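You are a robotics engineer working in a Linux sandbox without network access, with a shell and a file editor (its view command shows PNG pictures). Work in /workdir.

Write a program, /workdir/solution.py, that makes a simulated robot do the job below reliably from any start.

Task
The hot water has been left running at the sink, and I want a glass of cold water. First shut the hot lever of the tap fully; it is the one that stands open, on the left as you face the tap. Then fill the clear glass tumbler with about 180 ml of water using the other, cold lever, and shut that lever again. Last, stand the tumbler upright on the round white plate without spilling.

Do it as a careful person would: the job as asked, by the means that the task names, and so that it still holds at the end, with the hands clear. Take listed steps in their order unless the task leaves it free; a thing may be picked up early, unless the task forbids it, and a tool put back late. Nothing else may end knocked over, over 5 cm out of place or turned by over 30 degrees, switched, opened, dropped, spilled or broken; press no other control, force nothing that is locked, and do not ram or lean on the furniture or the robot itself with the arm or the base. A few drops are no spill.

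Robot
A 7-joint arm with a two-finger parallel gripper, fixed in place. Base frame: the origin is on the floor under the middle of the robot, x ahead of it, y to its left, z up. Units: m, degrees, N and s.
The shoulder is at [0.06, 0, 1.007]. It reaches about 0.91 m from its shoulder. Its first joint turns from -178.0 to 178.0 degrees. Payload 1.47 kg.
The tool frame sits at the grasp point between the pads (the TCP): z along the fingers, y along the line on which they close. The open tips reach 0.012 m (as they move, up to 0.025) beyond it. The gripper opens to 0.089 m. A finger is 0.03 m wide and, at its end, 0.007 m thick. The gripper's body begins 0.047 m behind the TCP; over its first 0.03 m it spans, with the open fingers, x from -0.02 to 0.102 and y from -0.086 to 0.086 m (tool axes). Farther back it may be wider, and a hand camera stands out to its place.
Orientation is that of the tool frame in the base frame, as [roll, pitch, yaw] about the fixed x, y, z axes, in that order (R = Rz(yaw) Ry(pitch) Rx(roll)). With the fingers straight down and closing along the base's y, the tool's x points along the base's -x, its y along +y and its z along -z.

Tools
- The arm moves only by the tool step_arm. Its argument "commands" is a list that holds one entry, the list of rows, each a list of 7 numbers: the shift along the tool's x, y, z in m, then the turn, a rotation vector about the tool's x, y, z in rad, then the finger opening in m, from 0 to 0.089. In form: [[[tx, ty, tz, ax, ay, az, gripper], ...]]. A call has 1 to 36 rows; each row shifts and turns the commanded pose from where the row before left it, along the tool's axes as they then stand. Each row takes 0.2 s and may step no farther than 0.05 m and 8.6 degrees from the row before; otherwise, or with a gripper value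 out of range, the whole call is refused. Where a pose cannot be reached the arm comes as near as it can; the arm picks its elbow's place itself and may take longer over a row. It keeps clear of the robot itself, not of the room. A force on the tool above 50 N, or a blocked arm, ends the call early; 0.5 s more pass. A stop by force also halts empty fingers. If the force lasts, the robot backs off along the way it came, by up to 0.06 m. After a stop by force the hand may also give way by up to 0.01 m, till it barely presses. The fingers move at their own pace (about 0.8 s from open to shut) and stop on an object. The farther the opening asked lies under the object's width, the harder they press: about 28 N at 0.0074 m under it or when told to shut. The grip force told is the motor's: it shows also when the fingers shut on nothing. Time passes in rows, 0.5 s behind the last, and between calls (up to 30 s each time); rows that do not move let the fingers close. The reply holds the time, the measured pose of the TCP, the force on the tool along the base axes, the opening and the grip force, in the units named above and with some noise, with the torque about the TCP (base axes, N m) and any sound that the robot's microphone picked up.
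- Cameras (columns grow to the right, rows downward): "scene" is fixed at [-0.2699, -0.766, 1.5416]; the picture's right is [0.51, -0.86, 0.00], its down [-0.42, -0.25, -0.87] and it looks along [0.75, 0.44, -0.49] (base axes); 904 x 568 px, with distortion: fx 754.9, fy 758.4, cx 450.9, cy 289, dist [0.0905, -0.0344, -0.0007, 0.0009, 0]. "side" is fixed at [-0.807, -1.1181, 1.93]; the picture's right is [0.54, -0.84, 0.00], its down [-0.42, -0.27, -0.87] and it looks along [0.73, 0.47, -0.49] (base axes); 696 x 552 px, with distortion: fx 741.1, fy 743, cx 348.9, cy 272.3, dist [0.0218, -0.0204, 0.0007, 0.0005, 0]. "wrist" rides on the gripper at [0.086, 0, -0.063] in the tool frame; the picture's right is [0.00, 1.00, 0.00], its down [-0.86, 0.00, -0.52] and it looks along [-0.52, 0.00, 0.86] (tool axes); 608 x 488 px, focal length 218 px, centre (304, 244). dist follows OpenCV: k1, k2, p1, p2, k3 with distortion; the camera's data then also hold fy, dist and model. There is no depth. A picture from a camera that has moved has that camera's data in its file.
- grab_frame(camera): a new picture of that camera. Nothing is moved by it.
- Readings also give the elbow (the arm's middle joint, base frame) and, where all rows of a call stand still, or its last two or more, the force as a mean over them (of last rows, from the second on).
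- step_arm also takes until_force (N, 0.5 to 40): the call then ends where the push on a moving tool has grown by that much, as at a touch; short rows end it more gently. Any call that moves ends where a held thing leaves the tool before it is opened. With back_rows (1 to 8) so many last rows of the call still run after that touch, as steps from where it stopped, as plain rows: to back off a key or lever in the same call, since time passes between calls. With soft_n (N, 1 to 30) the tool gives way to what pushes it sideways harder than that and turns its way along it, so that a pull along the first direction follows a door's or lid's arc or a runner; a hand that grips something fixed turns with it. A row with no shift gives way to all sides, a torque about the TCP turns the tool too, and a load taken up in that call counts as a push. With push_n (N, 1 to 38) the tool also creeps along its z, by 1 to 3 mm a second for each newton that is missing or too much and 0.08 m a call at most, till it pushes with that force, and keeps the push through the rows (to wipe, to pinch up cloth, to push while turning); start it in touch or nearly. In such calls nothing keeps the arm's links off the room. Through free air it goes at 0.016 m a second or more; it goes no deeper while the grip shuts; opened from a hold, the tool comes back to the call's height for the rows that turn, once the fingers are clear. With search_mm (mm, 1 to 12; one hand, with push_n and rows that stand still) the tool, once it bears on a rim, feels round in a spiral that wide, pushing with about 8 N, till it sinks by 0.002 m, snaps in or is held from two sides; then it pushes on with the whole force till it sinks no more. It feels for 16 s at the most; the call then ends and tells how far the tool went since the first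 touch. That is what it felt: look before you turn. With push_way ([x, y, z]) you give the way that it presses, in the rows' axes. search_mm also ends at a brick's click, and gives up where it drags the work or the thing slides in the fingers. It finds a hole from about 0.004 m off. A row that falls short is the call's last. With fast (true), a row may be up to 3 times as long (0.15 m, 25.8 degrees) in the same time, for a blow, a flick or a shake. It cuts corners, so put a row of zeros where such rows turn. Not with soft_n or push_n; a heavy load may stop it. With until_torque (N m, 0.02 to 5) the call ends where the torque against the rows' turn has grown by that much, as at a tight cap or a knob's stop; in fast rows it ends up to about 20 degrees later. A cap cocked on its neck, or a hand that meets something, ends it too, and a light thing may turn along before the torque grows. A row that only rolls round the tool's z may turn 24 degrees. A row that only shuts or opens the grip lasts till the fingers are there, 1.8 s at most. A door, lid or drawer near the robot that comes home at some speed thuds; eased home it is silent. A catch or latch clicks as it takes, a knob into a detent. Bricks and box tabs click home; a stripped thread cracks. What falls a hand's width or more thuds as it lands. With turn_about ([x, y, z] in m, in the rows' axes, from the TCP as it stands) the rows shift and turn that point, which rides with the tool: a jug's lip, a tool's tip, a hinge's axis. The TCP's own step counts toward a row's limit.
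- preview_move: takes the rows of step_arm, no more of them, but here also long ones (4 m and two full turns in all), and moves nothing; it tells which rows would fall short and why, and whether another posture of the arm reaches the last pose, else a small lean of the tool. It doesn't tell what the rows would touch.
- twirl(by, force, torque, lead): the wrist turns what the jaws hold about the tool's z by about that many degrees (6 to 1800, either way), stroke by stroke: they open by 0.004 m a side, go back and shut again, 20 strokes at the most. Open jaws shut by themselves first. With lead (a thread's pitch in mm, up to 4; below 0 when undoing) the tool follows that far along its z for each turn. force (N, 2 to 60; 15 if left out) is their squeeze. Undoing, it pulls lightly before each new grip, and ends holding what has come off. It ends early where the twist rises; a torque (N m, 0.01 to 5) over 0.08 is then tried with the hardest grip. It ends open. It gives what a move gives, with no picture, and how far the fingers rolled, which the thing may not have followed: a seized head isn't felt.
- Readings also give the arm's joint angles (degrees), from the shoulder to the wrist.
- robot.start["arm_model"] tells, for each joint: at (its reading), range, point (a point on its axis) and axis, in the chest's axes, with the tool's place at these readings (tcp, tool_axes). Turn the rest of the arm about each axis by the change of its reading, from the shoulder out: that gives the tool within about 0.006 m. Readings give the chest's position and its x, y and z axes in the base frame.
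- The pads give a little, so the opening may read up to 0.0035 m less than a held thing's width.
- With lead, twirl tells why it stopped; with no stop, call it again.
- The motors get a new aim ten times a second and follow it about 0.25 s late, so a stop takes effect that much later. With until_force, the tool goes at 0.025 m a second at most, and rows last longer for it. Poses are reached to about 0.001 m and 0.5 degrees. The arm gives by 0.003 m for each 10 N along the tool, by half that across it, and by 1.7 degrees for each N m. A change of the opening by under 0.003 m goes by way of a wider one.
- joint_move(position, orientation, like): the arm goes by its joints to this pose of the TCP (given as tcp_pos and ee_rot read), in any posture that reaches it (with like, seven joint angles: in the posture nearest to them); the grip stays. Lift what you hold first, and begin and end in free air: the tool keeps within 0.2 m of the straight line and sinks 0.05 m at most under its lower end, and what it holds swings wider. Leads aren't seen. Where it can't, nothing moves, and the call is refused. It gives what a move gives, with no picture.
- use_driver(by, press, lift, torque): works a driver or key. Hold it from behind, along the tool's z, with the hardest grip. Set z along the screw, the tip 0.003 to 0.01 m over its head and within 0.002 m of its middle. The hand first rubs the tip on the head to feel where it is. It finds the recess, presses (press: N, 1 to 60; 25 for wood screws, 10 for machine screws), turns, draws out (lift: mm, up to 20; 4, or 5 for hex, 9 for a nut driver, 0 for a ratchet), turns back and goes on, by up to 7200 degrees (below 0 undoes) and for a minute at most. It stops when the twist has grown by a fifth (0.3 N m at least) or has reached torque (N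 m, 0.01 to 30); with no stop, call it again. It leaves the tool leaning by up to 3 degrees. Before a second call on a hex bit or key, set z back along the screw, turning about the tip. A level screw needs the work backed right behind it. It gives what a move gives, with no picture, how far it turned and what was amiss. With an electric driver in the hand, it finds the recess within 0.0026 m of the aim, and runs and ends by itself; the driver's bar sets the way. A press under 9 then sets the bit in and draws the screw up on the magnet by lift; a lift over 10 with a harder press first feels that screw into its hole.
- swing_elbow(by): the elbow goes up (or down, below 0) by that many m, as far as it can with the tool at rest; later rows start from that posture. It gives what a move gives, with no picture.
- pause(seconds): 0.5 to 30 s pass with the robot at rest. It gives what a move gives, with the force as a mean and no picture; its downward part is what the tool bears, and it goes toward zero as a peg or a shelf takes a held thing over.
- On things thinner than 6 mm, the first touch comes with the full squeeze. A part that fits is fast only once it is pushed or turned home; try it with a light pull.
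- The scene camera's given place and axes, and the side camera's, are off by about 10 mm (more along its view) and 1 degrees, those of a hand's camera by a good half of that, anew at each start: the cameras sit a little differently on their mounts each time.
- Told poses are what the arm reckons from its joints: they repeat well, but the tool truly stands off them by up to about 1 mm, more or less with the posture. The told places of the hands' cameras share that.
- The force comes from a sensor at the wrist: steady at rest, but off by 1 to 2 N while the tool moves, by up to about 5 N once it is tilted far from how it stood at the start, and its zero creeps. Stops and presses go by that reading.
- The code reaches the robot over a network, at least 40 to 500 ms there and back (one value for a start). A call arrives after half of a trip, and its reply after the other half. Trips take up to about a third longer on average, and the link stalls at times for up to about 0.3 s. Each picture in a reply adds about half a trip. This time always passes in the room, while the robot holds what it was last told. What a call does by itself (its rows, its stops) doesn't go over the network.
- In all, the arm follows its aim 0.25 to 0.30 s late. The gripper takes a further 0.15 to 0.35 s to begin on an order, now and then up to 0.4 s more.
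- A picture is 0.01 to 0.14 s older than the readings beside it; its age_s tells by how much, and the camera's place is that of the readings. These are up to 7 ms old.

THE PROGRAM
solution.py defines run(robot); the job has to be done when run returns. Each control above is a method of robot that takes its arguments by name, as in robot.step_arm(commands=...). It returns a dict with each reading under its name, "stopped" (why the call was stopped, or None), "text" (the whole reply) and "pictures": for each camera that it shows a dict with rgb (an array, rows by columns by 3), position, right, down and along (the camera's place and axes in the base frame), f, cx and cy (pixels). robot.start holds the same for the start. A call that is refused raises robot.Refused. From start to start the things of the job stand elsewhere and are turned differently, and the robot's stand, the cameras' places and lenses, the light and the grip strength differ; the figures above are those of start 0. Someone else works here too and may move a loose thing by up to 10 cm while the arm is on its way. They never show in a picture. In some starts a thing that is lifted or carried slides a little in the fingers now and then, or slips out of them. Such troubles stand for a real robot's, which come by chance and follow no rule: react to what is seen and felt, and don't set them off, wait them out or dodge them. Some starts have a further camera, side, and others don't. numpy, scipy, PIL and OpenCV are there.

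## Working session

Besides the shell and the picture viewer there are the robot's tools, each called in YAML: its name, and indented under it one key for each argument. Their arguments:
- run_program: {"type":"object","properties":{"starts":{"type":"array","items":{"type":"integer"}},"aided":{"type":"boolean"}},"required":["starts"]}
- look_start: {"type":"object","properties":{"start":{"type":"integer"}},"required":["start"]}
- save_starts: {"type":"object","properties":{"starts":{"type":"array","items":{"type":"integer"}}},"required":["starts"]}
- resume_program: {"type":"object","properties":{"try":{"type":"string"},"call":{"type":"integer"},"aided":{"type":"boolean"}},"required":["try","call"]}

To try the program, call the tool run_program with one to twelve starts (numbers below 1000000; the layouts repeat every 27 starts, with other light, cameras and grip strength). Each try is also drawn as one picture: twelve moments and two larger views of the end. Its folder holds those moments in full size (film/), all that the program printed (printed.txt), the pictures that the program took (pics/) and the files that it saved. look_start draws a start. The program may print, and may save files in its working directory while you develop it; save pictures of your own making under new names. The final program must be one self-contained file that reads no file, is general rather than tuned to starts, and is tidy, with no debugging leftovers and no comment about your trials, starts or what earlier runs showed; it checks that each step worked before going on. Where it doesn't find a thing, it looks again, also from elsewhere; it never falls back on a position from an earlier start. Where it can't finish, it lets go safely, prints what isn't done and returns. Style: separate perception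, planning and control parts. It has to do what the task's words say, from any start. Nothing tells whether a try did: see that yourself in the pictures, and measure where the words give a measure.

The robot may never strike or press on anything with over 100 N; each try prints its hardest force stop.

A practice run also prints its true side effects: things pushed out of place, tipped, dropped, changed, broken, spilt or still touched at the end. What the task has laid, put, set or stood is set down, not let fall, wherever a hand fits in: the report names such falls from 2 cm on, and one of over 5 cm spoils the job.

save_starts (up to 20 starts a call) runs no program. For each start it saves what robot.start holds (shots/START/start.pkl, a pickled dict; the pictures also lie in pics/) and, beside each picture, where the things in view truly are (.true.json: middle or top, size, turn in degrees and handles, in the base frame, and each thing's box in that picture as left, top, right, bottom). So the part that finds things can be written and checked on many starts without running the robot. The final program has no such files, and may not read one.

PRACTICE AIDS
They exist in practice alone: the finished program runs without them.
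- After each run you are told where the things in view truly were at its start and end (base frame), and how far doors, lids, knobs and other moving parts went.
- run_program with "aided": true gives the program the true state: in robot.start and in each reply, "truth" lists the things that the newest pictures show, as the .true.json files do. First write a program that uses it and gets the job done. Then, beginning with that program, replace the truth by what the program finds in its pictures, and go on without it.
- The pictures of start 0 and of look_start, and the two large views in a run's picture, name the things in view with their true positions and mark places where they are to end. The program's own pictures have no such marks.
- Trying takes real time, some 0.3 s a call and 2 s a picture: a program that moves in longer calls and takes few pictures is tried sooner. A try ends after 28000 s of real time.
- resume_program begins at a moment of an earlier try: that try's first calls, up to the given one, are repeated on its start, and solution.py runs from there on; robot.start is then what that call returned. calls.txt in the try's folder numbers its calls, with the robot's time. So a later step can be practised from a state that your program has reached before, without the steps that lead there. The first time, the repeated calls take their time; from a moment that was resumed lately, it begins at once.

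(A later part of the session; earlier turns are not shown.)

```bash
cd /workdir; wc -l src/*; cat src/0_common.py
```

```text
  142 src/0_common.py
  452 src/1_perception.py
  393 src/2_planning.py
   89 src/3_arm.py
  443 src/4_job.py
 1519 total
"""Shut the hot lever, draw 180 ml of cold water into the tumbler and stand it on the plate.

With one hand the tumbler is dipped under a gentle stream, left on the counter while the
cold lever is shut, and then carried to the plate.

Poses are 4 x 4 matrices in the base frame. The tap's frame has its origin on the floor
under the riser, x towards the wall and y to the left as one faces the tap.
"""
from dataclasses import dataclass, field
from itertools import product

import cv2
import numpy as np
from scipy.ndimage import gaussian_filter1d, map_coordinates
from scipy.optimize import least_squares
from scipy.spatial.transform import Rotation

UP = np.array([0.0, 0.0, 1.0])


class Trouble(Exception):
    """A step could not be done."""


# ======================================================================================
# Geometry, and the shapes of the things
# ======================================================================================

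WORKTOP = 0.914                                   # height of the counter
DECK = 0.916                                      # height of the sink's rim
SINK_RIM = (-0.458, 0.049, -0.492, 0.328)         # x from, x to, y from, y to (tap's frame)
BASINS = ((-0.420, -0.052, -0.066, 0.288), (-0.420, -0.052, -0.452, -0.091))
COUNTER_FRONT, COUNTER_CORNER, WALL = -0.480, 0.585, 0.100

HOT, COLD = 1, -1                                 # the side of the tap that a lever is on
LEVER_AXIS_HEIGHT = 0.966
LEVER_HANDLE, LEVER_LENGTH = 0.066, 0.086
ROD_RADII = (0.0045, 0.0065)                      # at a lever's root and at its tip
SPOUT_REACH, SPOUT_RADIUS, OUTLET_HEIGHT = 0.191, 0.011, 1.086

GLASS_RADIUS, GLASS_HEIGHT = 0.0385, 0.092
RIM_RADIUS, RIM_HEIGHT = 0.0391, 0.0913           # the glass's dark lip
FLOOR_RADIUS, FLOOR_HEIGHT = 0.0332, 0.0125       # its floor inside
MOUTH_RADIUS = 0.0380                             # inside, at the top
PLATE_RADIUS, PLATE_RIM_HEIGHT, PLATE_WELL_HEIGHT = 0.100, 0.020, 0.006


def unit(v):
    return v / np.maximum(np.linalg.norm(v, axis=-1, keepdims=True), 1e-12)


def pose_of(position=(0, 0, 0), rotation=np.eye(3)):
    pose = np.eye(4)
    pose[:3, :3], pose[:3, 3] = rotation, position
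    return pose


def turn(vector):
    return Rotation.from_rotvec(vector).as_matrix()


def yawed(x, y, yaw, z=0.0):
    return pose_of((x, y, z), turn(yaw * UP))


def apply(pose, points):
    return np.asarray(points, float) @ pose[:3, :3].T + pose[:3, 3]


def shifted(pose, by):
    return pose_of(pose[:3, 3] + by, pose[:3, :3])


def backed(pose, distance):
    """The pose drawn back along the fingers."""
    return shifted(pose, -distance * pose[:3, 2])


def level_ahead(pose):
    return unit(pose[:3, 2] * [1, 1, 0])


def gap(a, b):
    """The shift (m) and the turn (degrees) between two poses."""
    angle = Rotation.from_matrix(a[:3, :3].T @ b[:3, :3]).magnitude()
    return np.linalg.norm(b[:3, 3] - a[:3, 3]), np.degrees(angle)


def blend(a, b, shares):
    """Poses on the straight way from a to b."""
    shares = np.asarray(shares, float)[:, None]
    vector = Rotation.from_matrix(a[:3, :3].T @ b[:3, :3]).as_rotvec()
    poses = np.tile(np.eye(4), (len(shares), 1, 1))
    poses[:, :3, :3] = a[:3, :3] @ turn(shares * vector)
    poses[:, :3, 3] = a[:3, 3] + shares * (b[:3, 3] - a[:3, 3])
    return poses


def lever_point(side, angle, radius):
    """Points on a lever's rod in the tap's frame; angle is 0 degrees when it is shut."""
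    angle, radius = np.broadcast_arrays(np.radians(angle), radius)
    splay = 0.072 + 0.12 * (radius - LEVER_HANDLE)
    return np.stack([-radius * np.sin(angle), side * splay,
                     LEVER_AXIS_HEIGHT + radius * np.cos(angle)], -1)


def spout_line(swivel):
    """The middle line of the gooseneck in the tap's frame, from the riser to the outlet."""
    bend, arc = SPOUT_REACH / 2, np.linspace(0, np.pi, 37)
    out = np.r_[np.zeros(9), bend * (1 - np.cos(arc)), np.full(2, SPOUT_REACH)]
    height = np.r_[np.linspace(1.012, 1.094, 9), 1.102 + bend * np.sin(arc), 1.094, OUTLET_HEIGHT]
    swivel = np.radians(swivel)
    return np.stack([-out * np.cos(swivel), -out * np.sin(swivel), height], -1)


@dataclass
class Room:
    """What has been found so far; None for what has not. Glass and plate are given by feet."""
    tap: np.ndarray
    swivel: float = 0.0
    levers: dict = field(default_factory=lambda: {HOT: None, COLD: None})
    glass: np.ndarray = None
    home: np.ndarray = None           # where the glass stood at first
    plate: np.ndarray = None

    def local(self, points):
        return apply(np.linalg.inv(self.tap), points)

    def outlet(self):
        return apply(self.tap, spout_line(self.swivel)[-1])

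    def from_plate(self, points):
        """The level distance from the plate's edge, below 0 over the plate."""
        if self.plate is None:
            return np.full(np.shape(points)[:-1], np.inf)
        return np.linalg.norm((points - self.plate)[..., :2], axis=-1) - PLATE_RADIUS

    def ground(self, points):
        """The places under points where a glass would stand: on the counter or in the plate."""
        places = np.array(points, float)
        places[..., 2] = WORKTOP + PLATE_WELL_HEIGHT * (self.from_plate(places) < 0)
        return places
```

```bash
cd /workdir; cat src/1_perception.py
```

```text
# ======================================================================================
# Perception
# ======================================================================================

NOTHING, FINGERS, ROOM = range(3)


class View:
    """A picture and its camera. For the hand's camera also the tool's pose and opening."""

    def __init__(self, picture, tool=None, opening=None):
        self.lens, self.tool, self.opening = picture, tool, opening
        smooth = cv2.GaussianBlur(picture["rgb"].astype(np.float32), (0, 0), 0.6)
        self.image = np.log(smooth + 0.15 * smooth.mean())      # contrasts, whatever the light
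        axes = np.stack([picture["right"], picture["down"], picture["along"]], 1)
        self.told = pose_of(picture["position"], Rotation.from_matrix(axes).as_matrix())
        self.remount(np.eye(4))

    def remount(self, mount):
        """Corrects the camera's told pose, and marks what each pixel shows."""
        self.pose = self.told @ mount
        self.shows = np.full(self.image.shape[:2], ROOM, np.float32)
        if self.tool is None:
            return
        inner, tip = self.opening / 2 - 0.003, 0.030 - 0.17 * self.opening
        corners = np.array([(x, y, z) for x in (-0.018, 0.018) for y, z in (
            (inner, tip), (inner + 0.013, tip), (inner + 0.028, tip - 0.045),
            (inner - 0.003, tip - 0.045), (0.086, -0.04))])
        for side in (1, -1):
            pixels = self.project(apply(self.tool, corners * (1, side, 1)))
            cv2.fillConvexPoly(self.shows, cv2.convexHull(pixels.astype(np.int32)), FINGERS)
        self.shows[int(self.project(apply(self.tool, (0.03, 0, -0.0495)))[1]):] = NOTHING

    def scale(self, point):
        """Pixels to the metre at that point."""
        return self.lens["f"] / np.linalg.norm(point - self.pose[:3, 3])

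    def project(self, points, pose=None):
        """The pixels of points; far off the picture for those behind the camera."""
        x, y, z = np.moveaxis(apply(np.linalg.inv(self.pose if pose is None else pose), points),
                              -1, 0)
        x, y = x / np.maximum(z, 1e-6), y / np.maximum(z, 1e-6)
        if "dist" in self.lens:
            k1, k2, p1, p2, k3 = self.lens["dist"]
            r2 = np.minimum(x * x + y * y, 1.0)
            gain = 1 + r2 * (k1 + r2 * (k2 + r2 * k3))
            x, y = (x * gain + 2 * p1 * x * y + p2 * (r2 + 2 * x * x),
                    y * gain + 2 * p2 * x * y + p1 * (r2 + 2 * y * y))
        lens = self.lens
        pixels = [lens["f"] * x + lens["cx"], lens.get("fy", lens["f"]) * y + lens["cy"]]
        return np.clip(np.stack(pixels, -1), -1e4, 1e4)

    def sample(self, pixels, over=ROOM):
        """The colours at pixels, and whether these show the room (or else the fingers)."""
        shape, count = pixels.shape[:-1], pixels.size // 2
        grid = np.resize(pixels.astype(np.float32), (count // 1024 + 1, 1024, 2))
        colours = cv2.remap(self.image, grid, None, cv2.INTER_LINEAR,
                            borderMode=cv2.BORDER_REPLICATE).reshape(-1, 3)
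        clear = cv2.remap(self.shows, grid, None, cv2.INTER_NEAREST).ravel() >= over
        return colours[:count].reshape(*shape, 3), clear[:count].reshape(shape)

    def from_above(self, frame, xs, ys, height):
        """The picture redrawn on a level grid (rows along x) of a frame."""
        x, y = np.meshgrid(xs, ys, indexing="ij")
        return self.sample(self.project(apply(frame, np.stack([x, y, 0 * x + height], -1))))

    def profiles(self, outline, reach, over):
        """Colours across an outline, from its outside to its inside.

        Gives the outline's pixels, its normals in the picture, the offsets along these,
        the colours there, and which profiles are in clear view.
        """
        pixels = self.project(outline.points)
        along = unit(self.project(outline.points + 1e-4 * outline.along) - pixels)
        inward = self.project(outline.points + 1e-4 * outline.inward) - pixels
        normals = unit(inward - np.sum(inward * along, 1, keepdims=True) * along)
        offsets = np.arange(-reach - 4, reach + 4.1, 0.5)
        colours, clear = self.sample(
            pixels[:, None, None] + offsets[:, None, None] * normals[:, None, None]
            + np.arange(-2, 3)[:, None] * along[:, None, None], over)
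        return pixels, normals, offsets, colours.mean(2), clear.all((1, 2))

    def trace(self, outline, reach, response, over=ROOM):
        """Where an outline's edge really lies in the picture, within reach (pixels)."""
        pixels, normals, offsets, colours, clear = self.profiles(outline, reach, over)
        strength = response(colours)
        near = np.where(np.abs(offsets) <= reach, np.exp(-0.5 * (offsets / reach) ** 2), 0)
        best = np.clip(np.argmax(strength * near, 1), 1, len(offsets) - 2)
        before, peak, after = (strength[np.arange(len(best)), best + i] for i in (-1, 0, 1))
        between = np.clip(0.5 * (before - after) / np.minimum(before - 2 * peak + after, -1e-6),
                          -1, 1)
        shifts = offsets[best] + 0.5 * between
        weights = np.clip(peak / 0.04, 0, 1) * clear
        return Trace(pixels + shifts[:, None] * normals, normals, weights, np.mean(clear))


@dataclass
class Outline:
    """Points on an edge, with its direction and the direction to its inside."""
    points: np.ndarray
    along: np.ndarray
    inward: np.ndarray

    def placed(self, pose):
        rotation = pose[:3, :3].T
        return Outline(apply(pose, self.points), self.along @ rotation, self.inward @ rotation)

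    def __add__(self, other):
        return Outline(np.vstack([self.points, other.points]), np.vstack([self.along, other.along]),
                       np.vstack([self.inward, other.inward]))


@dataclass
class Trace:
    """Pixels found on an edge, its normals, how distinct it is (0 to 1), and the share in view."""
    pixels: np.ndarray
    normals: np.ndarray
    weights: np.ndarray
    in_view: float

    def misses(self, pixels):
        return self.weights * np.sum((pixels - self.pixels) * self.normals, 1)

    def support(self, pixels, within):
        """The share of the outline that lies on a distinct edge. A third of it may be hidden."""
        close = np.abs(np.sum((pixels - self.pixels) * self.normals, 1)) < within
        return np.mean(self.weights * close) / max(self.in_view, 0.67)


def slope(profiles):
    return 2 * gaussian_filter1d(profiles, 1.2, axis=1, order=1)


def darker_inside(colours):
    return -slope(colours.mean(2))


def whiter_inside(colours):
    return slope(colours[..., 2])


def any_change(colours):
    return np.linalg.norm(slope(colours), axis=2) / np.sqrt(3)


def blueness(colours):
    return colours[..., 1:].mean(-1) - colours[..., 0]


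def bluer_inside(colours):
    return 2 * slope(blueness(colours))


def dark_line(scale):
    """The response to the glass's lip, as thick as it looks at that scale."""
    width = np.hypot(2.0, 0.0014 * scale)
    return lambda colours: 1.6 * width ** 2 * gaussian_filter1d(colours.mean(2), width, 1, order=2)


def segment(start, end, inward, count):
    points = np.linspace(start, end, count)
    return Outline(points, np.tile(unit(points[-1] - points[0]), (count, 1)),
                   np.tile(np.array(inward, float), (count, 1)))


def circle(radius, height, count=72, first=0.0, last=360.0, centre=(0, 0)):
    angles = np.radians(first + (last - first) * (np.arange(count) + 0.5) / count)
    outward = np.stack([np.cos(angles), np.sin(angles), 0 * angles], 1)
    return Outline((*centre, height) + radius * outward, np.cross(UP, outward), -outward)


def rounded_box(box, corner, height, spacing=0.012):
    x0, x1, y0, y1 = np.add(box, (corner, -corner, corner, -corner))
    centres = np.array([(x1, y1), (x0, y1), (x0, y0), (x1, y0), (x1, y1)])
    parts = []
    for quarter, (here, there) in enumerate(zip(centres, centres[1:])):
        parts.append(circle(corner, height, int(1.6 * corner / spacing),
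                            90 * quarter, 90 * quarter + 90, here))
        outward = turn(np.pi / 2 * quarter * UP)[:, 1]
        parts.append(segment((*here, height) + corner * outward,
                             (*there, height) + corner * outward, -outward,
                             int(np.linalg.norm(there - here) / spacing)))
    return sum(parts[1:], parts[0])


def finger_outline(opening):
    """The edges of the open fingers that the hand's camera sees against the room."""
    parts = []
    for side in (1, -1):
        pad, back = side * opening / 2, side * (opening / 2 + 0.0075)
        edge = pad + side * 0.0009
        parts += [segment((0.010, edge, 0.012), (-0.009, edge, 0.012), (0, side, 0), 10),
                  segment((-0.014, pad, 0.006), (-0.014, pad, -0.018), (0, side, 0), 10),
                  segment((0.015, back, 0.010), (0.015, back, 0.002), (0, -side, 0), 5),
                  segment((0.015, pad + side * 0.0025, 0.0106),
                          (0.015, back - side * 0.0025, 0.0106), (0, 0, -1), 3)]
    return sum(parts[1:], parts[0])


BASIN_EDGES = rounded_box(BASINS[0], 0.05, WORKTOP) + rounded_box(BASINS[1], 0.05, WORKTOP)
RIM_EDGE = rounded_box(SINK_RIM, 0.02, (WORKTOP + DECK) / 2)
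COUNTER_EDGE = segment((COUNTER_FRONT, SINK_RIM[2], WORKTOP),
                       (COUNTER_FRONT, COUNTER_CORNER, WORKTOP), (-1, 0, 0), 80)


def find_sink(views):
    """The tap's frame to a few centimetres, and by what factor it beats any other place.

    The pictures are laid on the counter's plane, and the sink's outline is tried wherever
    the robot could face it and reach the tap.
    """
    cell, half = 0.006, 128
    xs, ys = np.arange(-0.8, 1.9, cell), np.arange(-1.8, 1.8, cell)
    slopes, seen = 0, 0
    for view in views:
        colours, clear = view.from_above(np.eye(4), xs, ys, WORKTOP)
        shade = cv2.GaussianBlur(colours.mean(2), (0, 0), 1.0)
        clear = cv2.erode(clear.astype(np.float32), np.ones((5, 5)))
        gradient = np.stack(np.gradient(shade), -1) * clear[..., None]
        slopes = slopes + gradient / (np.linalg.norm(gradient, axis=-1, keepdims=True) + 0.04)
        seen = seen + clear
    slopes = cv2.GaussianBlur(slopes / np.sqrt(np.maximum(seen, 1))[..., None], (0, 0), 1.5)
    x, y = np.meshgrid(xs[half:-half], ys[half:-half], indexing="ij")
    yaws, scores = np.radians(np.arange(-75, 75.1, 1.5)), []
    for yaw in yaws:
        outline = (BASIN_EDGES + RIM_EDGE + COUNTER_EDGE).placed(yawed(0, 0, yaw))
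        template = np.zeros((2 * half + 1, 2 * half + 1, 2), np.float32)
        rows, columns = np.round(outline.points[:, :2] / cell).astype(int).T + half
        np.add.at(template, (rows, columns), -outline.inward[:, :2])
        before_counter = x * np.cos(yaw) + y * np.sin(yaw) > -COUNTER_FRONT
        scores.append(cv2.matchTemplate(slopes.astype(np.float32), template, cv2.TM_CCORR)
                      * (before_counter & (np.hypot(x, y) < 1.1)))
    scores = np.array(scores)
    turned, row, column = np.unravel_index(np.argmax(scores), scores.shape)
    elsewhere = np.hypot(x - x[row, column], y - y[row, column]) > 0.15
    return (yawed(x[row, column], y[row, column], yaws[turned]),
            scores.max() / max(scores[:, elsewhere].max(), 1e-6))


def fit_sink(views, tap, mount, reaches):
    """Refines the tap's frame and the hand camera's mount together.

    The sink's edges and the fingers' have to fit in all the hand's pictures. Also gives the
    support for the basins in the best of them.
    """
    def unpack(x):
        return tap @ yawed(*x[:3]), pose_of(x[3:6], turn(x[6:9]))

    spread = np.r_[0.05, 0.05, 0.1, np.full(3, 0.008), np.full(3, 0.012)]
    x = np.r_[0, 0, 0, mount[:3, 3], Rotation.from_matrix(mount[:3, :3]).as_rotvec()]
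    for reach in reaches:
        frame, mount = unpack(x)
        room_edges, hand_edges = [], []
        for view in views:
            view.remount(mount)
            for outline, response in ((BASIN_EDGES, darker_inside), (RIM_EDGE, any_change)):
                trace = view.trace(outline.placed(frame), reach, response)
                room_edges.append((view, outline, trace))
            if view.opening > 0.087:
                fingers = finger_outline(view.opening).placed(view.tool)
                trace = view.trace(fingers, 2 * reach, darker_inside, NOTHING)
                hand_edges.append((view, fingers, trace))

        def misses(x):
            frame, mount = unpack(x)
            return np.concatenate(
                [trace.misses(view.project(apply(frame, outline.points), view.told @ mount))
                 for view, outline, trace in room_edges]
                + [0.5 * trace.misses(view.project(outline.points, view.told @ mount))
                   for view, outline, trace in hand_edges] + [x / spread])

        x = least_squares(misses, x, loss="cauchy", f_scale=reach / 4, x_scale=spread,
                          max_nfev=8).x
    frame, mount = unpack(x)
    for view in views:
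        view.remount(mount)
    return frame, mount, max(trace.support(view.project(apply(frame, outline.points)), 1.5)
                             for view, outline, trace in room_edges if outline is BASIN_EDGES)


def ring_colours(view, centres, radius, band, over):
    """Colours just outside, on and just inside level circles; and where these are in view."""
    ring = circle(1.0, 0.0, 36).points
    pixels = [view.project(centres[:, None] + (radius + step) * ring) for step in (band, 0, -band)]
    colours, clear = zip(*(view.sample(part, over) for part in pixels))
    return colours, np.all(clear, 0)


def rim_evidence(view, centres, over=ROOM):
    """How much of a thin dark ring there is round each centre (0 to 1)."""
    band = 0.0015 + 1.7 / view.scale(centres.mean(0))
    colours, clear = ring_colours(view, centres, RIM_RADIUS, band, over)
    outer, on, inner = (c.mean(2) for c in colours)
    return np.mean(clear * np.clip((np.minimum(outer, inner) - on) / 0.06, 0, 1), 1)


def disc_evidence(view, centres):
    """How much of a white disc's edge there is round each centre (0 to 1)."""
    (outer, _, inner), clear = ring_colours(view, centres, PLATE_RADIUS, 0.008, ROOM)
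    return np.mean(clear * np.clip((inner - outer)[..., 2] / 0.15, -1, 1), 1)


def counter_grid(room, step, near=None):
    """Places on the counter where a thing could stand: all, or those round a last known one."""
    if near is None:
        x, y = np.meshgrid(np.arange(-0.48, WALL, step), np.arange(-0.8, 0.95, step))
    else:
        x, y = np.meshgrid(*(c + np.arange(-0.13, 0.13, step) for c in room.local(near)[:2]))
    x0, x1, y0, y1 = *BASINS[0][:2], BASINS[1][2], BASINS[0][3]
    keep = ~((x0 < x) & (x < x1) & (y0 < y) & (y < y1))
    return apply(room.tap, np.stack([x[keep], y[keep], np.full(keep.sum(), WORKTOP)], 1))


def fit_round_thing(view, feet, scores, outline, response, reach):
    """Fits an outline at the likeliest feet. Gives the best foot and its support."""
    found = []
    for _ in range(4):
        foot = first = feet[np.argmax(scores)]
        scores = np.where(np.linalg.norm(feet - first, axis=1) < 0.02, -1, scores)
        grain = max(1.0, 0.001 * view.scale(foot + outline.points.mean(0)))   # a pixel or 1 mm
        for within in (reach, 2.5):
            trace = view.trace(outline.placed(pose_of(foot)), within * grain, response)
            shift = least_squares(
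                lambda x: np.r_[trace.misses(view.project(outline.points + foot + (*x, 0))), x],
                np.zeros(2), loss="cauchy", f_scale=grain, x_scale=0.001).x
            foot = foot + (*shift, 0)
        found.append((trace.support(view.project(outline.points + foot), 1.4 * grain), foot))
    support, foot = max(found, key=lambda entry: entry[0])
    return foot, support


GLASS_RIM = circle(RIM_RADIUS, RIM_HEIGHT)
PLATE_EDGE = circle(PLATE_RADIUS, PLATE_RIM_HEIGHT, 90)


def find_glass(view, room, near=None):
    """The foot of the glass as it stands on the counter or the plate, or None."""
    feet = room.ground(counter_grid(room, 0.003 if near is None else 0.002, near))
    if not len(feet):
        return None
    scores = rim_evidence(view, feet + RIM_HEIGHT * UP)
    lip = dark_line(view.scale(feet[np.argmax(scores)] + RIM_HEIGHT * UP))
    foot, support = fit_round_thing(view, feet, scores, GLASS_RIM, lip, 4)
    distinct = rim_evidence(view, foot[None] + RIM_HEIGHT * UP)[0] > 0.45
    return foot if support > 0.78 and distinct else None


def find_plate(view, room, near=None):
    """The point of the counter under the plate's middle, or None."""
    feet = counter_grid(room, 0.005, near)
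    scores = disc_evidence(view, feet + PLATE_RIM_HEIGHT * UP)
    foot, support = fit_round_thing(view, feet, scores, PLATE_EDGE, whiter_inside, 7)
    return foot if support > 0.7 else None


def fit_held_glass(view, centre):
    """Fits the pose of the glass to a ring about that centre. Also gives its support."""
    def posed(x):
        axes = turn(x[3] * view.tool[:3, 1] + x[4] * level_ahead(view.tool))
        return pose_of(centre + x[:3] - RIM_HEIGHT * axes[:, 2], axes)

    def pixels(x):
        return view.project(apply(posed(x), GLASS_RIM.points))

    x, spread, scale = np.zeros(5), np.array([0.005, 0.005, 0.005, 0.03, 0.005]), view.scale(centre)
    for reach in (0.0025 * scale, 0.0015 * scale):
        trace = view.trace(GLASS_RIM.placed(posed(x)), reach, dark_line(scale), FINGERS)
        x = least_squares(lambda x: np.r_[trace.misses(pixels(x)), x / spread], x,
                          loss="cauchy", x_scale=spread, max_nfev=15).x
    return posed(x), trace.support(pixels(x), 0.0007 * scale)


def find_held_glass(view):
    """The glass's pose between the fingers, wherever it has slid to; None if it is not there.

    The highest good ring is the lip; the water's edge makes a lower one.
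    """
    for top in np.arange(0.032, -0.03, -0.012):
        offsets = np.mgrid[-0.015:0.025:0.001, -0.003:0.0031:0.0015, top - 0.012:top:0.001]
        axes = level_ahead(view.tool), view.tool[:3, 1], UP
        centres = view.tool[:3, 3] + offsets.reshape(3, -1).T @ axes
        likeliest = centres[np.argmax(rim_evidence(view, centres, FINGERS))]
        glass, support = fit_held_glass(view, likeliest)
        if support > 0.75:
            return glass
    return None


def inner_radius(height):
    return np.interp(height, (FLOOR_HEIGHT, GLASS_HEIGHT), (FLOOR_RADIUS, MOUTH_RADIUS))


def water_volume(view, glass):
    """The millilitres in the held glass, from the bluish edge of the water; None if none shows."""
    ahead = level_ahead(view.tool)
    heights, forward = np.mgrid[FLOOR_HEIGHT + 0.004:GLASS_HEIGHT - 0.005:0.001,
                                -0.003:0.0031:0.001].reshape(2, -1, 1)
    (outer, _, inner), clear = ring_colours(view, apply(glass, heights * UP) + forward * ahead,
                                            inner_radius(heights)[..., None], 0.001, FINGERS)
    best = np.argmax(np.mean(clear * np.clip(blueness(inner - outer), -0.05, 0.05), 1))

    def edge(x):
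        return circle(inner_radius(x[2]), 0.0).placed(
            pose_of(apply(glass, x[2] * UP) + (*x[:2], 0)))

    x = np.r_[forward[best] * ahead[:2], heights[best]]
    for reach in (3, 2):
        trace = view.trace(edge(x), reach, bluer_inside, FINGERS)
        x = least_squares(lambda x: trace.misses(view.project(edge(x).points)), x,
                          loss="cauchy", x_scale=0.001, max_nfev=15).x
    low, high = FLOOR_RADIUS, inner_radius(x[2])
    volume = 1e6 * np.pi / 3 * (x[2] - FLOOR_HEIGHT) * (low ** 2 + low * high + high ** 2)
    return volume if trace.support(view.project(edge(x).points), 1.0) > 0.72 else None


def across_tube(view, lines, radius, offsets):
    """Colours across tubes with these middle lines, at offsets that count in radii."""
    aside = radius * unit(np.cross(np.gradient(lines, axis=-2), lines - view.pose[:3, 3]))
    points = lines[..., None, :] + aside[..., None, :] * np.reshape(offsets, (-1, 1))
    colours, clear = view.sample(view.project(points))
    return colours, clear.all(-1)


def find_lever(view, room, side):
    """A lever's angle, or None. The view has to be from the other side of the tap.

    From there the rod stands against a plain ground, and its underside is a dark band.
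    """
    angles, radii = np.arange(-6, 86, 0.5), np.linspace(0.03, LEVER_LENGTH - 0.006, 20)
    rods = apply(room.tap, lever_point(side, angles[:, None], radii))
    thickness = np.interp(radii, (0.02, LEVER_LENGTH), ROD_RADII)[:, None]
    colours, clear = across_tube(view, rods, side * thickness, (-1.3, 0.65, 1.7))
    over, band, under = np.moveaxis(colours.mean(-1), -1, 0)
    scores = np.mean(clear * (np.minimum(over, under) - band), 1)
    return angles[np.argmax(scores)] if scores.max() > 0.2 else None


def find_swivel(views, room):
    """How far the spout is swung round, from the streaks that its chrome shows; or None."""
    angles, offsets = np.arange(-60.0, 60.1), np.linspace(-2.2, 2.2, 23)
    middles = np.abs(offsets[1:] + offsets[:-1]) / 2
    spouts = apply(room.tap, [spout_line(angle)[24:] for angle in angles])
    scores = 0
    for view in views:
        colours, clear = across_tube(view, spouts, SPOUT_RADIUS, offsets)
        streaks = np.linalg.norm(np.diff(colours, axis=-2), axis=-1)
        streaks = streaks / (streaks + 0.1)
        inside, outside = streaks[..., middles < 1], streaks[..., middles > 1.2]
        scores = scores + np.mean(clear * (inside.mean(-1) - outside.mean(-1)), 1)
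    return angles[np.argmax(scores)] if scores.max() > 0.2 else None
```

```bash
cd /workdir; cat src/2_planning.py src/3_arm.py
```

```text
# ======================================================================================
# Planning
# ======================================================================================

GRASP_HEIGHT = 0.069        # of the TCP over the glass's foot
GRASP_PITCH = 20.0          # degrees that the fingers point under the level on the glass
GRASP_SHORT = 0.003         # the TCP stays this far short of the glass's axis
CARRY_LIFT = 0.012          # of the glass's foot over what lies under it
WANTED_CLEARANCE = 0.04
FREE_HEIGHT = 1.16          # of the TCP, from where on the hand passes well over the glass
JUMP_COST = 0.7             # what a change of posture has to gain over a straight move
FAIR_COST = 5.0             # a dearer route is taken only where no detour helps
SAME_POSTURE, LONGEST_HOP = 6.0, 70.0           # degrees in any joint

# Places for the hand: the TCP in the tap's frame, its heading and its pitch.
BEFORE_TAP = {HOT: ((-0.41, 0.20, 1.24), 5, 50), COLD: ((-0.40, -0.18, 1.24), 0, 50)}
BESIDE_TAP = {HOT: ((-0.26, 0.26, 1.14), -22, 28), COLD: ((-0.25, -0.23, 1.13), 15, 28)}
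OVER_COUNTER = (-0.41, 0.34, 1.18), 35, 40
# The hand goes to the tap and leaves it through these gates, well clear of the spout.
GATES = {HOT: ((-0.31, 0.24, 1.16), 10, 75), COLD: BEFORE_TAP[COLD]}

# The robot's column and the mast behind it: their tops, from the shoulder, and their radii.
STAND = ((0, 0, 0, 0.10), (-0.165, 0.19, 0.55, 0.03))
# Balls round the arm: the joint that one is measured from, its offset along the forearm,
# a joint and its offset along that one's axis, and its radius.
ARM_BALLS = [(3, 0, 3, 0, 0.075), (3, 0, 3, -0.075, 0.058),
             (5, -0.25, 3, 0, 0.06), (5, -0.25, 3, -0.075, 0.058), (5, -0.17, 3, 0, 0.055),
             (5, -0.085, 5, -0.055, 0.042), (5, 0, 5, -0.055, 0.047), (5, 0, 5, 0.025, 0.05)]
# Balls round the hand: x, y, z in the tool frame and radius.
HAND_BALLS = np.array([
    [0, 0, -0.075, 0.035], [0, 0.045, -0.07, 0.028], [0, -0.045, -0.07, 0.028],
    [0, 0, -0.12, 0.05], [0, 0, -0.17, 0.045], [0, 0, -0.22, 0.045], [0, 0, -0.26, 0.045],
    [0.094, 0, -0.077, 0.027], [-0.04, 0, -0.097, 0.028]])


class Kinematics:
    """The arm's forward and inverse kinematics, for many postures at once."""

    def __init__(self, start):
        model = start["arm_model"]
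        chest = np.array(start["chest position"])
        self.at, self.limits = np.array(model["at"]), np.array(model["range"])
        self.points = np.array(model["point"]) + chest
        self.axes = unit(np.array(model["axis"]))
        axes = Rotation.from_matrix(np.array(model["tool_axes"]).T).as_matrix()
        self.tool = pose_of(np.array(model["tcp"]) + chest, axes)
        self.shoulder = self.points[1]

    def forward(self, joints):
        """The tool's poses, and each joint's point and axis."""
        chain = np.tile(np.eye(4), (len(joints), 1, 1))
        link = chain.copy()
        points, axes = [], []
        for point, axis, angle in zip(self.points, self.axes, np.radians(joints - self.at).T):
            points.append(chain[:, :3, :3] @ point + chain[:, :3, 3])
            axes.append(chain[:, :3, :3] @ axis)
            link[:, :3, :3] = turn(angle[:, None] * axis)
            link[:, :3, 3] = point - link[:, :3, :3] @ point
            chain = chain @ link
        return chain @ self.tool, np.stack(points, 1), np.stack(axes, 1)

    def inverse(self, targets, joints, rounds):
        """Least joint motion towards the targets, as the arm does it; also the misses."""
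        lever = 0.3
        for _ in range(rounds):
            tools, points, axes = self.forward(joints)
            twist = targets[:, :3, :3] @ tools[:, :3, :3].transpose(0, 2, 1)
            error = np.hstack([targets[:, :3, 3] - tools[:, :3, 3],
                               lever * Rotation.from_matrix(twist).as_rotvec()])
            columns = np.concatenate([np.cross(axes, tools[:, None, :3, 3] - points),
                                      lever * axes], 2)
            square = columns.transpose(0, 2, 1) @ columns + 1e-4 * np.eye(6)
            step = np.degrees(columns @ np.linalg.solve(square, error[..., None]))[..., 0]
            step *= 20 / np.maximum(np.abs(step).max(1, keepdims=True), 20)
            joints = np.clip(joints + step, *self.limits.T)
        return joints, np.linalg.norm(error, axis=1)

    def balls(self, joints):
        """Centres and radii of balls that cover the elbow, the forearm and the hand."""
        tools, points, axes = self.forward(joints)
        arm = [points[:, joint] + along * axes[:, 4] + aside * axes[:, hinge]
               for joint, along, hinge, aside, _ in ARM_BALLS]
        hand = np.einsum("nij,kj->nki", tools[:, :3, :3], HAND_BALLS[:, :3]) + tools[:, None, :3, 3]
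        radii = np.r_[[ball[-1] for ball in ARM_BALLS], HAND_BALLS[:, 3]]
        return np.concatenate([np.stack(arm, 1), hand], 1), radii

    def seeds(self, target):
        """Postures to start the search from: several elbows, each with several wrists."""
        x, y = target[:2, 3] - self.shoulder[:2]
        bearing = np.degrees(np.arctan2(y, x))
        return np.array([[bearing + swing, lean, -swing, 115, roll, pitch, -roll]
                         for swing, lean in ((-70, 25), (-35, 15), (0, 15), (35, 15), (70, 25),
                                             (0, -35))
                         for roll, pitch in ((0, -30), (0, 30), (80, 30), (-80, 30))], float)


def distance_to_room(room, points, mind_glass):
    """How far points are from the counter, the wall, the cupboards, the tap and the glass."""
    local = room.local(points)
    x, y, z = np.moveaxis(local, -1, 0)

    def outside(*overshoots):
        return np.linalg.norm(np.maximum(np.stack(overshoots), 0), axis=0)

    spout = spout_line(room.swivel)
    outlet = spout[-1]
    distances = [
        outside(z - DECK, np.minimum(COUNTER_FRONT - x, COUNTER_CORNER - y)),
        WALL - x,
        outside(1.38 - z, WALL - 0.33 - x),                     # the wall cupboards
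        outside(0.73 - y, x + 0.2, -0.4 - x, z - 1.25),         # what stands in the far corner
        np.linalg.norm(local[..., None, :] - spout, axis=-1).min(-1) - SPOUT_RADIUS,
        outside(np.hypot(x - outlet[0], y - outlet[1]), z - outlet[2])]      # the stream
    if mind_glass and room.glass is not None:
        offset = points - room.glass
        distances.append(outside(np.linalg.norm(offset[..., :2], axis=-1) - GLASS_RADIUS,
                                 offset[..., 2] - GLASS_HEIGHT))
    return np.min(distances, axis=0)


def distance_to_stand(offsets):
    """How far points, given from the shoulder, are from the robot's own upright parts."""
    distances = []
    for *top, radius in STAND:
        from_top = offsets - top
        from_top[..., 2] = np.maximum(from_top[..., 2], 0)
        distances.append(np.linalg.norm(from_top, axis=-1) - radius)
    return np.min(distances, axis=0)


@dataclass
class Route:
    """Tool poses to go through. With a posture, the arm jumps to the first by its joints."""
    choice: object
    poses: list
    cost: float
    posture: np.ndarray = None


def shortfall(values, wanted):
    return np.maximum(1 - values / wanted, 0) ** 2


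def best_first(routes, dearest=np.inf):
    return sorted((route for route in routes if route.cost < dearest), key=lambda r: r.cost)


class Planner:
    """Plays moves through on the arm's model and picks those with the most room.

    Options map each choice to a list of poses. Routes come best first.
    """

    def __init__(self, kinematics, room):
        self.kinematics, self.room = kinematics, room

    def straight_routes(self, joints, options, mind_glass):
        """The workable routes that go on from the arm's posture as it is."""
        postures = np.tile(joints, (len(options), 1))
        here = self.kinematics.forward(postures[:1])[0][0]
        costs = self._path_cost([[here, *poses] for poses in options.values()],
                                np.arange(len(options)), postures, mind_glass)
        return best_first(Route(*option, cost) for option, cost in zip(options.items(), costs))

    def jump_routes(self, joints, options, mind_glass):
        """The workable routes that begin in whichever posture suits them."""
        paths, entries = list(options.values()), list(options.items())
        seeds = [np.vstack([joints, self.kinematics.seeds(path[0])]) for path in paths]
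        owner = np.repeat(np.arange(len(paths)), len(seeds[0]))
        firsts = np.array([path[0] for path in paths])[owner]
        postures, miss = self.kinematics.inverse(firsts, np.vstack(seeds), 30)
        costs = np.where(miss < 0.001, self._jump_cost(joints, postures), np.inf)
        owner, postures, costs = (values[np.isfinite(costs)] for values in (owner, postures, costs))
        if not len(owner):
            return []
        costs = costs + self._path_cost(paths, owner, postures, mind_glass)
        return best_first(Route(*entries[index], cost, posture)
                          for index, cost, posture in zip(owner, costs, postures))

    def hops(self, joints, route):
        """A route's jump as poses with postures, so near each other that the arm keeps its way."""
        count = int(np.ceil(np.abs(route.posture - joints).max() / LONGEST_HOP))
        postures = np.linspace(joints, route.posture, count + 1)[1:]
        return zip([*self.kinematics.forward(postures)[0][:-1], route.poses[0]], postures)

    def _jump_cost(self, joints, postures):
        track = np.linspace(joints, postures, 25)
        places = np.array([self.kinematics.forward(step)[0][:, :3, 3] for step in track[1:]])
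        grazes = distance_to_room(self.room, places, True).min(0) < 0.09
        change = np.abs(postures - joints).max(1)
        cost = JUMP_COST + self._track_cost(track, True) + change / 300
        return np.where(grazes | (change < 2 * SAME_POSTURE), np.inf, cost)

    def _path_cost(self, paths, owner, postures, mind_glass):
        track, worst = [postures], np.zeros(len(owner))
        for leg in range(1, len(paths[0])):
            spans = np.array([gap(path[leg - 1], path[leg]) for path in paths])
            count = int(np.ceil((spans / [0.025, 5.0]).max())) or 1
            shares = np.arange(1, count + 1) / count
            steps = np.array([blend(path[leg - 1], path[leg], shares) for path in paths])
            for targets in steps[owner].transpose(1, 0, 2, 3):
                joints, miss = self.kinematics.inverse(targets, track[-1], 4)
                track.append(joints)
                worst = np.maximum(worst, miss)
        track = np.array(track)
        jerks = np.abs(np.diff(track, axis=0, prepend=track[:1])).max((0, 2))
        travel = np.abs(np.diff(track, axis=0)).max(2).sum(0)
        wrist_bent_back = track[-1, :, 5] < 0
        cost = (self._track_cost(track, mind_glass) + (jerks / 20) ** 2 + travel / 400
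                + 3 * wrist_bent_back)
        return np.where(worst > 0.002, np.inf, cost)

    def _track_cost(self, track, mind_glass):
        """The cost of coming near the room, the robot's own stand or the joints' ends,
        and of dropping the elbow. What is too near at the outset must not get much nearer."""
        kinematics = self.kinematics
        clearances, elbow = [], np.inf
        for joints in track:
            centres, radii = kinematics.balls(joints)
            offsets = centres - kinematics.shoulder
            clearances.append(np.minimum(distance_to_room(self.room, centres, mind_glass),
                                         distance_to_stand(offsets)) - radii)
            elbow = np.minimum(elbow, offsets[:, 0, 2])
        least = np.min(clearances, axis=0)
        low, high = kinematics.limits.T
        margin = np.minimum(track - low, high - track).min(0)
        cost = (3 * shortfall(least, WANTED_CLEARANCE).sum(1) + shortfall(margin, 20).sum(1)
                + 2 * shortfall(elbow, 0.2))
        return np.where((least < np.minimum(0.003, clearances[0] - 0.005)).any(1), np.inf, cost)


def aimed(room, position, heading, pitch):
    """A tool pose with the camera on top; heading 0 faces the wall, pitch points down."""
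    heading, pitch = np.radians([heading, pitch])
    ahead = np.array([np.cos(heading), np.sin(heading), 0.0])
    z = np.cos(pitch) * ahead - np.sin(pitch) * UP
    x = np.sin(pitch) * ahead + np.cos(pitch) * UP
    return pose_of(position, room.tap[:3, :3] @ np.stack([x, np.cross(z, x), z], 1))


def bearing(room, origin, target):
    """The heading from one point to another."""
    x, y, _ = room.local(target) - room.local(origin)
    return np.degrees(np.arctan2(y, x))


def place_pose(room, place, ahead=0.0, swing=0.0):
    (x, y, z), heading, pitch = place
    return aimed(room, apply(room.tap, (x + ahead, y, z)), heading + swing, pitch)


def free_pose(room, tool):
    """A pose near the tool's, and well clear of everything: a gate, or straight over it."""
    x, y, z = room.local(tool[:3, 3])
    if x > -0.33 and abs(y) < 0.3 and z < FREE_HEIGHT:
        return place_pose(room, GATES[HOT if y > 0 else COLD])
    return shifted(tool, max(FREE_HEIGHT - z, 0) * UP)


def lookout_options(room, place):
    """The way to a place to look from, and back out."""
    options = {}
    for nudge in product((-0.02, 0.0, 0.02), (-8, 0, 8)):
        pose = place_pose(room, place, *nudge)
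        options[nudge] = [free_pose(room, pose), pose, free_pose(room, pose)]
    return options


def lever_pose(room, side, angle, heading, pitch):
    """The tool on a lever's handle, with the pads lying flat against the rod."""
    handle = apply(room.tap, lever_point(side, angle, LEVER_HANDLE))
    rod = unit(handle - apply(room.tap, lever_point(side, angle, 0.0)))
    _, y, z = aimed(room, handle, -side * heading, pitch)[:3, :3].T
    y = unit(y - (y @ rod) * rod)
    z = unit(z - (z @ y) * y)
    return pose_of(handle, np.stack([np.cross(y, z), y, z], 1))


def lever_stroke(room, side, start, end, style, count):
    """Poses along a lever's arc. The style gives the hand's heading, its pitch at the
    upright lever, and how far it tilts along with the lever as that opens."""
    heading, pitch, tilt = style
    rate = tilt / max(start, end, 20.0)
    return [lever_pose(room, side, angle, heading, pitch - rate * max(angle, 0))
            for angle in np.linspace(start, end, count)]


def lever_standoffs(room, side, pose):
    """The way in to a lever: through the gate, wide of the spout, then close up."""
    wide = shifted(backed(pose, 0.13), side * 0.045 * room.tap[:3, 1] + 0.02 * UP)
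    return place_pose(room, GATES[side]), wide, backed(pose, 0.052)


def lever_options(room, side, start, end):
    options = {}
    for style in product((10, 20, 30), (34, 42), (12, 0, -10)):
        stroke = lever_stroke(room, side, start, end, style, 5)
        options[style] = [*lever_standoffs(room, side, stroke[0]), *stroke,
                          *lever_standoffs(room, side, stroke[-1])[::-1]]
    return options


def glass_pose(room, foot, heading):
    """The tool as it holds a glass whose foot is at that point."""
    pose = aimed(room, foot + GRASP_HEIGHT * UP, heading, GRASP_PITCH)
    return shifted(pose, -GRASP_SHORT * level_ahead(pose))


def held_foot(tool):
    """Where the foot of a well held glass is."""
    return tool[:3, 3] + GRASP_SHORT * level_ahead(tool) - GRASP_HEIGHT * UP


def glass_standoffs(pose):
    """A high, a far and a near pose before a glass; from the far one the fingers pass over it."""
    near = shifted(pose, -0.062 * level_ahead(pose))
    far = shifted(near, -0.02 * level_ahead(pose) + 0.075 * UP)
    return shifted(far, (FREE_HEIGHT - far[2, 3]) * UP), far, near


def lifted(pose):
    return shifted(pose, CARRY_LIFT * UP)


def can_stand(room, feet):
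    """Whether a glass stands firmly at these places, and leaves the plate alone."""
    x, y, _ = np.moveaxis(room.local(feet), -1, 0)
    beside_basins = (y > BASINS[0][3] + GLASS_RADIUS) | (y < BASINS[1][2] - GLASS_RADIUS)
    return (beside_basins & (x > COUNTER_FRONT + GLASS_RADIUS) & (x < WALL - 0.1)
            & (room.from_plate(feet) > GLASS_RADIUS + 0.02))


def parking_spot(room):
    """Where the glass stood at first, or the nearest place to that which is well free."""
    feet = counter_grid(room, 0.01, room.home)
    around = 0.04 * circle(1.0, 0.0, 8).points
    feet = feet[can_stand(room, feet[:, None] + around).all(1)]
    if not len(feet):
        raise Trouble("there is no room for the glass on the counter")
    return feet[np.argmin(np.linalg.norm(feet - room.home, axis=1))]


def stream_options(room, shoulder):
    """The glass just short of the stream, then under it with the camera clear of the spout."""
    foot = room.ground(room.outlet())
    options = {}
    for swing in (-15, 0, 15, 30):
        pose = lifted(glass_pose(room, foot, bearing(room, shoulder, foot) + swing))
        options[swing] = [shifted(pose, -short * level_ahead(pose)) for short in (0.066, 0.014)]
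    return options


def stand_options(room, shoulder, foot):
    """The glass over a point and on it, then the hand's way out."""
    options = {}
    for swing in (-30, -15, 0, 15, 30, 45, 60):
        pose = glass_pose(room, foot, bearing(room, shoulder, foot) + swing)
        options[swing] = [lifted(pose), pose, *glass_standoffs(pose)[::-1]]
    return options


def parking_options(room, shoulder):
    return stand_options(room, shoulder, parking_spot(room))


def plate_options(room, shoulder):
    return stand_options(room, shoulder, room.ground(room.plate))


def pick_options(room, shoulder, onward):
    """Ways to take the glass, each followed by each of the onward ways."""
    options = {}
    for swing in (-45, -30, -15, 0, 15, 30, 45, 60):
        heading = bearing(room, shoulder, room.glass) + swing
        pose = glass_pose(room, room.glass, heading)
        for choice, way in onward.items():
            options[heading, choice] = [*glass_standoffs(pose), pose, lifted(pose), *way]
    return options


def carry_poses(room, tool, goal, higher):
    """The straight way with the glass: low, so that it cannot fall far, but over the plate's rim.

    higher allows for a glass that hangs low in the fingers.
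    """
    count = int(np.ceil(max(np.linalg.norm((goal - tool)[:2, 3]) / 0.008, gap(tool, goal)[1] / 3)))
    poses = blend(tool, goal, np.linspace(0, 1, count + 1))
    rim = np.interp(room.from_plate(poses[:, :3, 3]) - GLASS_RADIUS, (0.01, 0.035),
                    (PLATE_RIM_HEIGHT, 0))
    poses[:, 2, 3] = WORKTOP + rim + CARRY_LIFT + GRASP_HEIGHT + higher
    return poses


# ======================================================================================
# Control: the arm
# ======================================================================================

ROW_TIME, MOST_ROWS = 0.2, 36
OPEN, ROUND_LEVER, ON_GLASS, SHUT = 0.089, 0.04, 0.06, 0.0      # the fingers' openings


def glide(start, targets, speed):
    """Poses, one for each row, that ease from each target to the next."""
    poses = []
    for target in targets:
        shift, angle = gap(start, target)
        if shift > 0.0003 or angle > 0.1:
            count = int(np.ceil(1.5 * max(shift / speed, angle / (200 * speed)) / ROW_TIME))
            shares = np.arange(1, count + 1) / count
            poses.extend(blend(start, target, shares ** 2 * (3 - 2 * shares)))
            start = target
    return poses


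class Arm:
    """Moves the tool, keeping track of the commanded pose that each row builds on."""

    def __init__(self, robot):
        self.robot, self.reading = robot, robot.start
        self.command = self.measured()
        self.opening = OPEN

    def measured(self):
        rotation = Rotation.from_euler("xyz", self.reading["ee_rot"], degrees=True)
        return pose_of(self.reading["tcp_pos"], rotation.as_matrix())

    def joints(self):
        return np.array(self.reading["joint angles"], float)

    def width(self):
        return self.reading["gripper_width"]

    def follow(self, poses, **guards):
        """One row for each pose. Tells whether the arm went through without a stop."""
        for first in range(0, len(poses), MOST_ROWS):
            rows, last = [], self.command
            for pose in poses[first:first + MOST_ROWS]:
                step, last = np.linalg.inv(last) @ pose, pose
                twist = Rotation.from_matrix(step[:3, :3]).as_rotvec()
                rows.append([*step[:3, 3].tolist(), *twist.tolist(), self.opening])
            self.reading = self.robot.step_arm(commands=[rows], **guards)
            if self.reading["stopped"]:
                self.command = self.measured()
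                return False
            self.command = last
        return True

    def move(self, *targets, speed=0.2, **guards):
        return self.follow(glide(self.command, targets, speed), **guards)

    def go(self, *targets, speed=0.2):
        """A move through free air."""
        if not self.move(*targets, speed=speed):
            raise Trouble(f"the arm was stopped on its way ({self.reading['stopped']})")

    def jump(self, pose, posture):
        """A move by the joints. Tells whether the robot took it on."""
        orientation = Rotation.from_matrix(pose[:3, :3]).as_euler("xyz", degrees=True)
        try:
            self.reading = self.robot.joint_move(position=pose[:3, 3].tolist(),
                                                 orientation=orientation.tolist(),
                                                 like=posture.tolist())
        except self.robot.Refused:
            return False
        if self.reading["stopped"]:
            self.command = self.measured()
            raise Trouble(f"the arm was stopped on its way ({self.reading['stopped']})")
        self.command = pose
        return True

    def grip(self, opening, **guards):
        self.opening = opening
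        self.follow([self.command] * 2, **guards)

    def rest(self, seconds=0.5):
        """Lets the tool settle, and takes up any offset that a stop or a yield has left."""
        self.reading = self.robot.pause(seconds=seconds)
        shift, angle = gap(self.command, self.measured())
        if shift > 0.0015 or angle > 0.6:
            self.command = self.measured()
```

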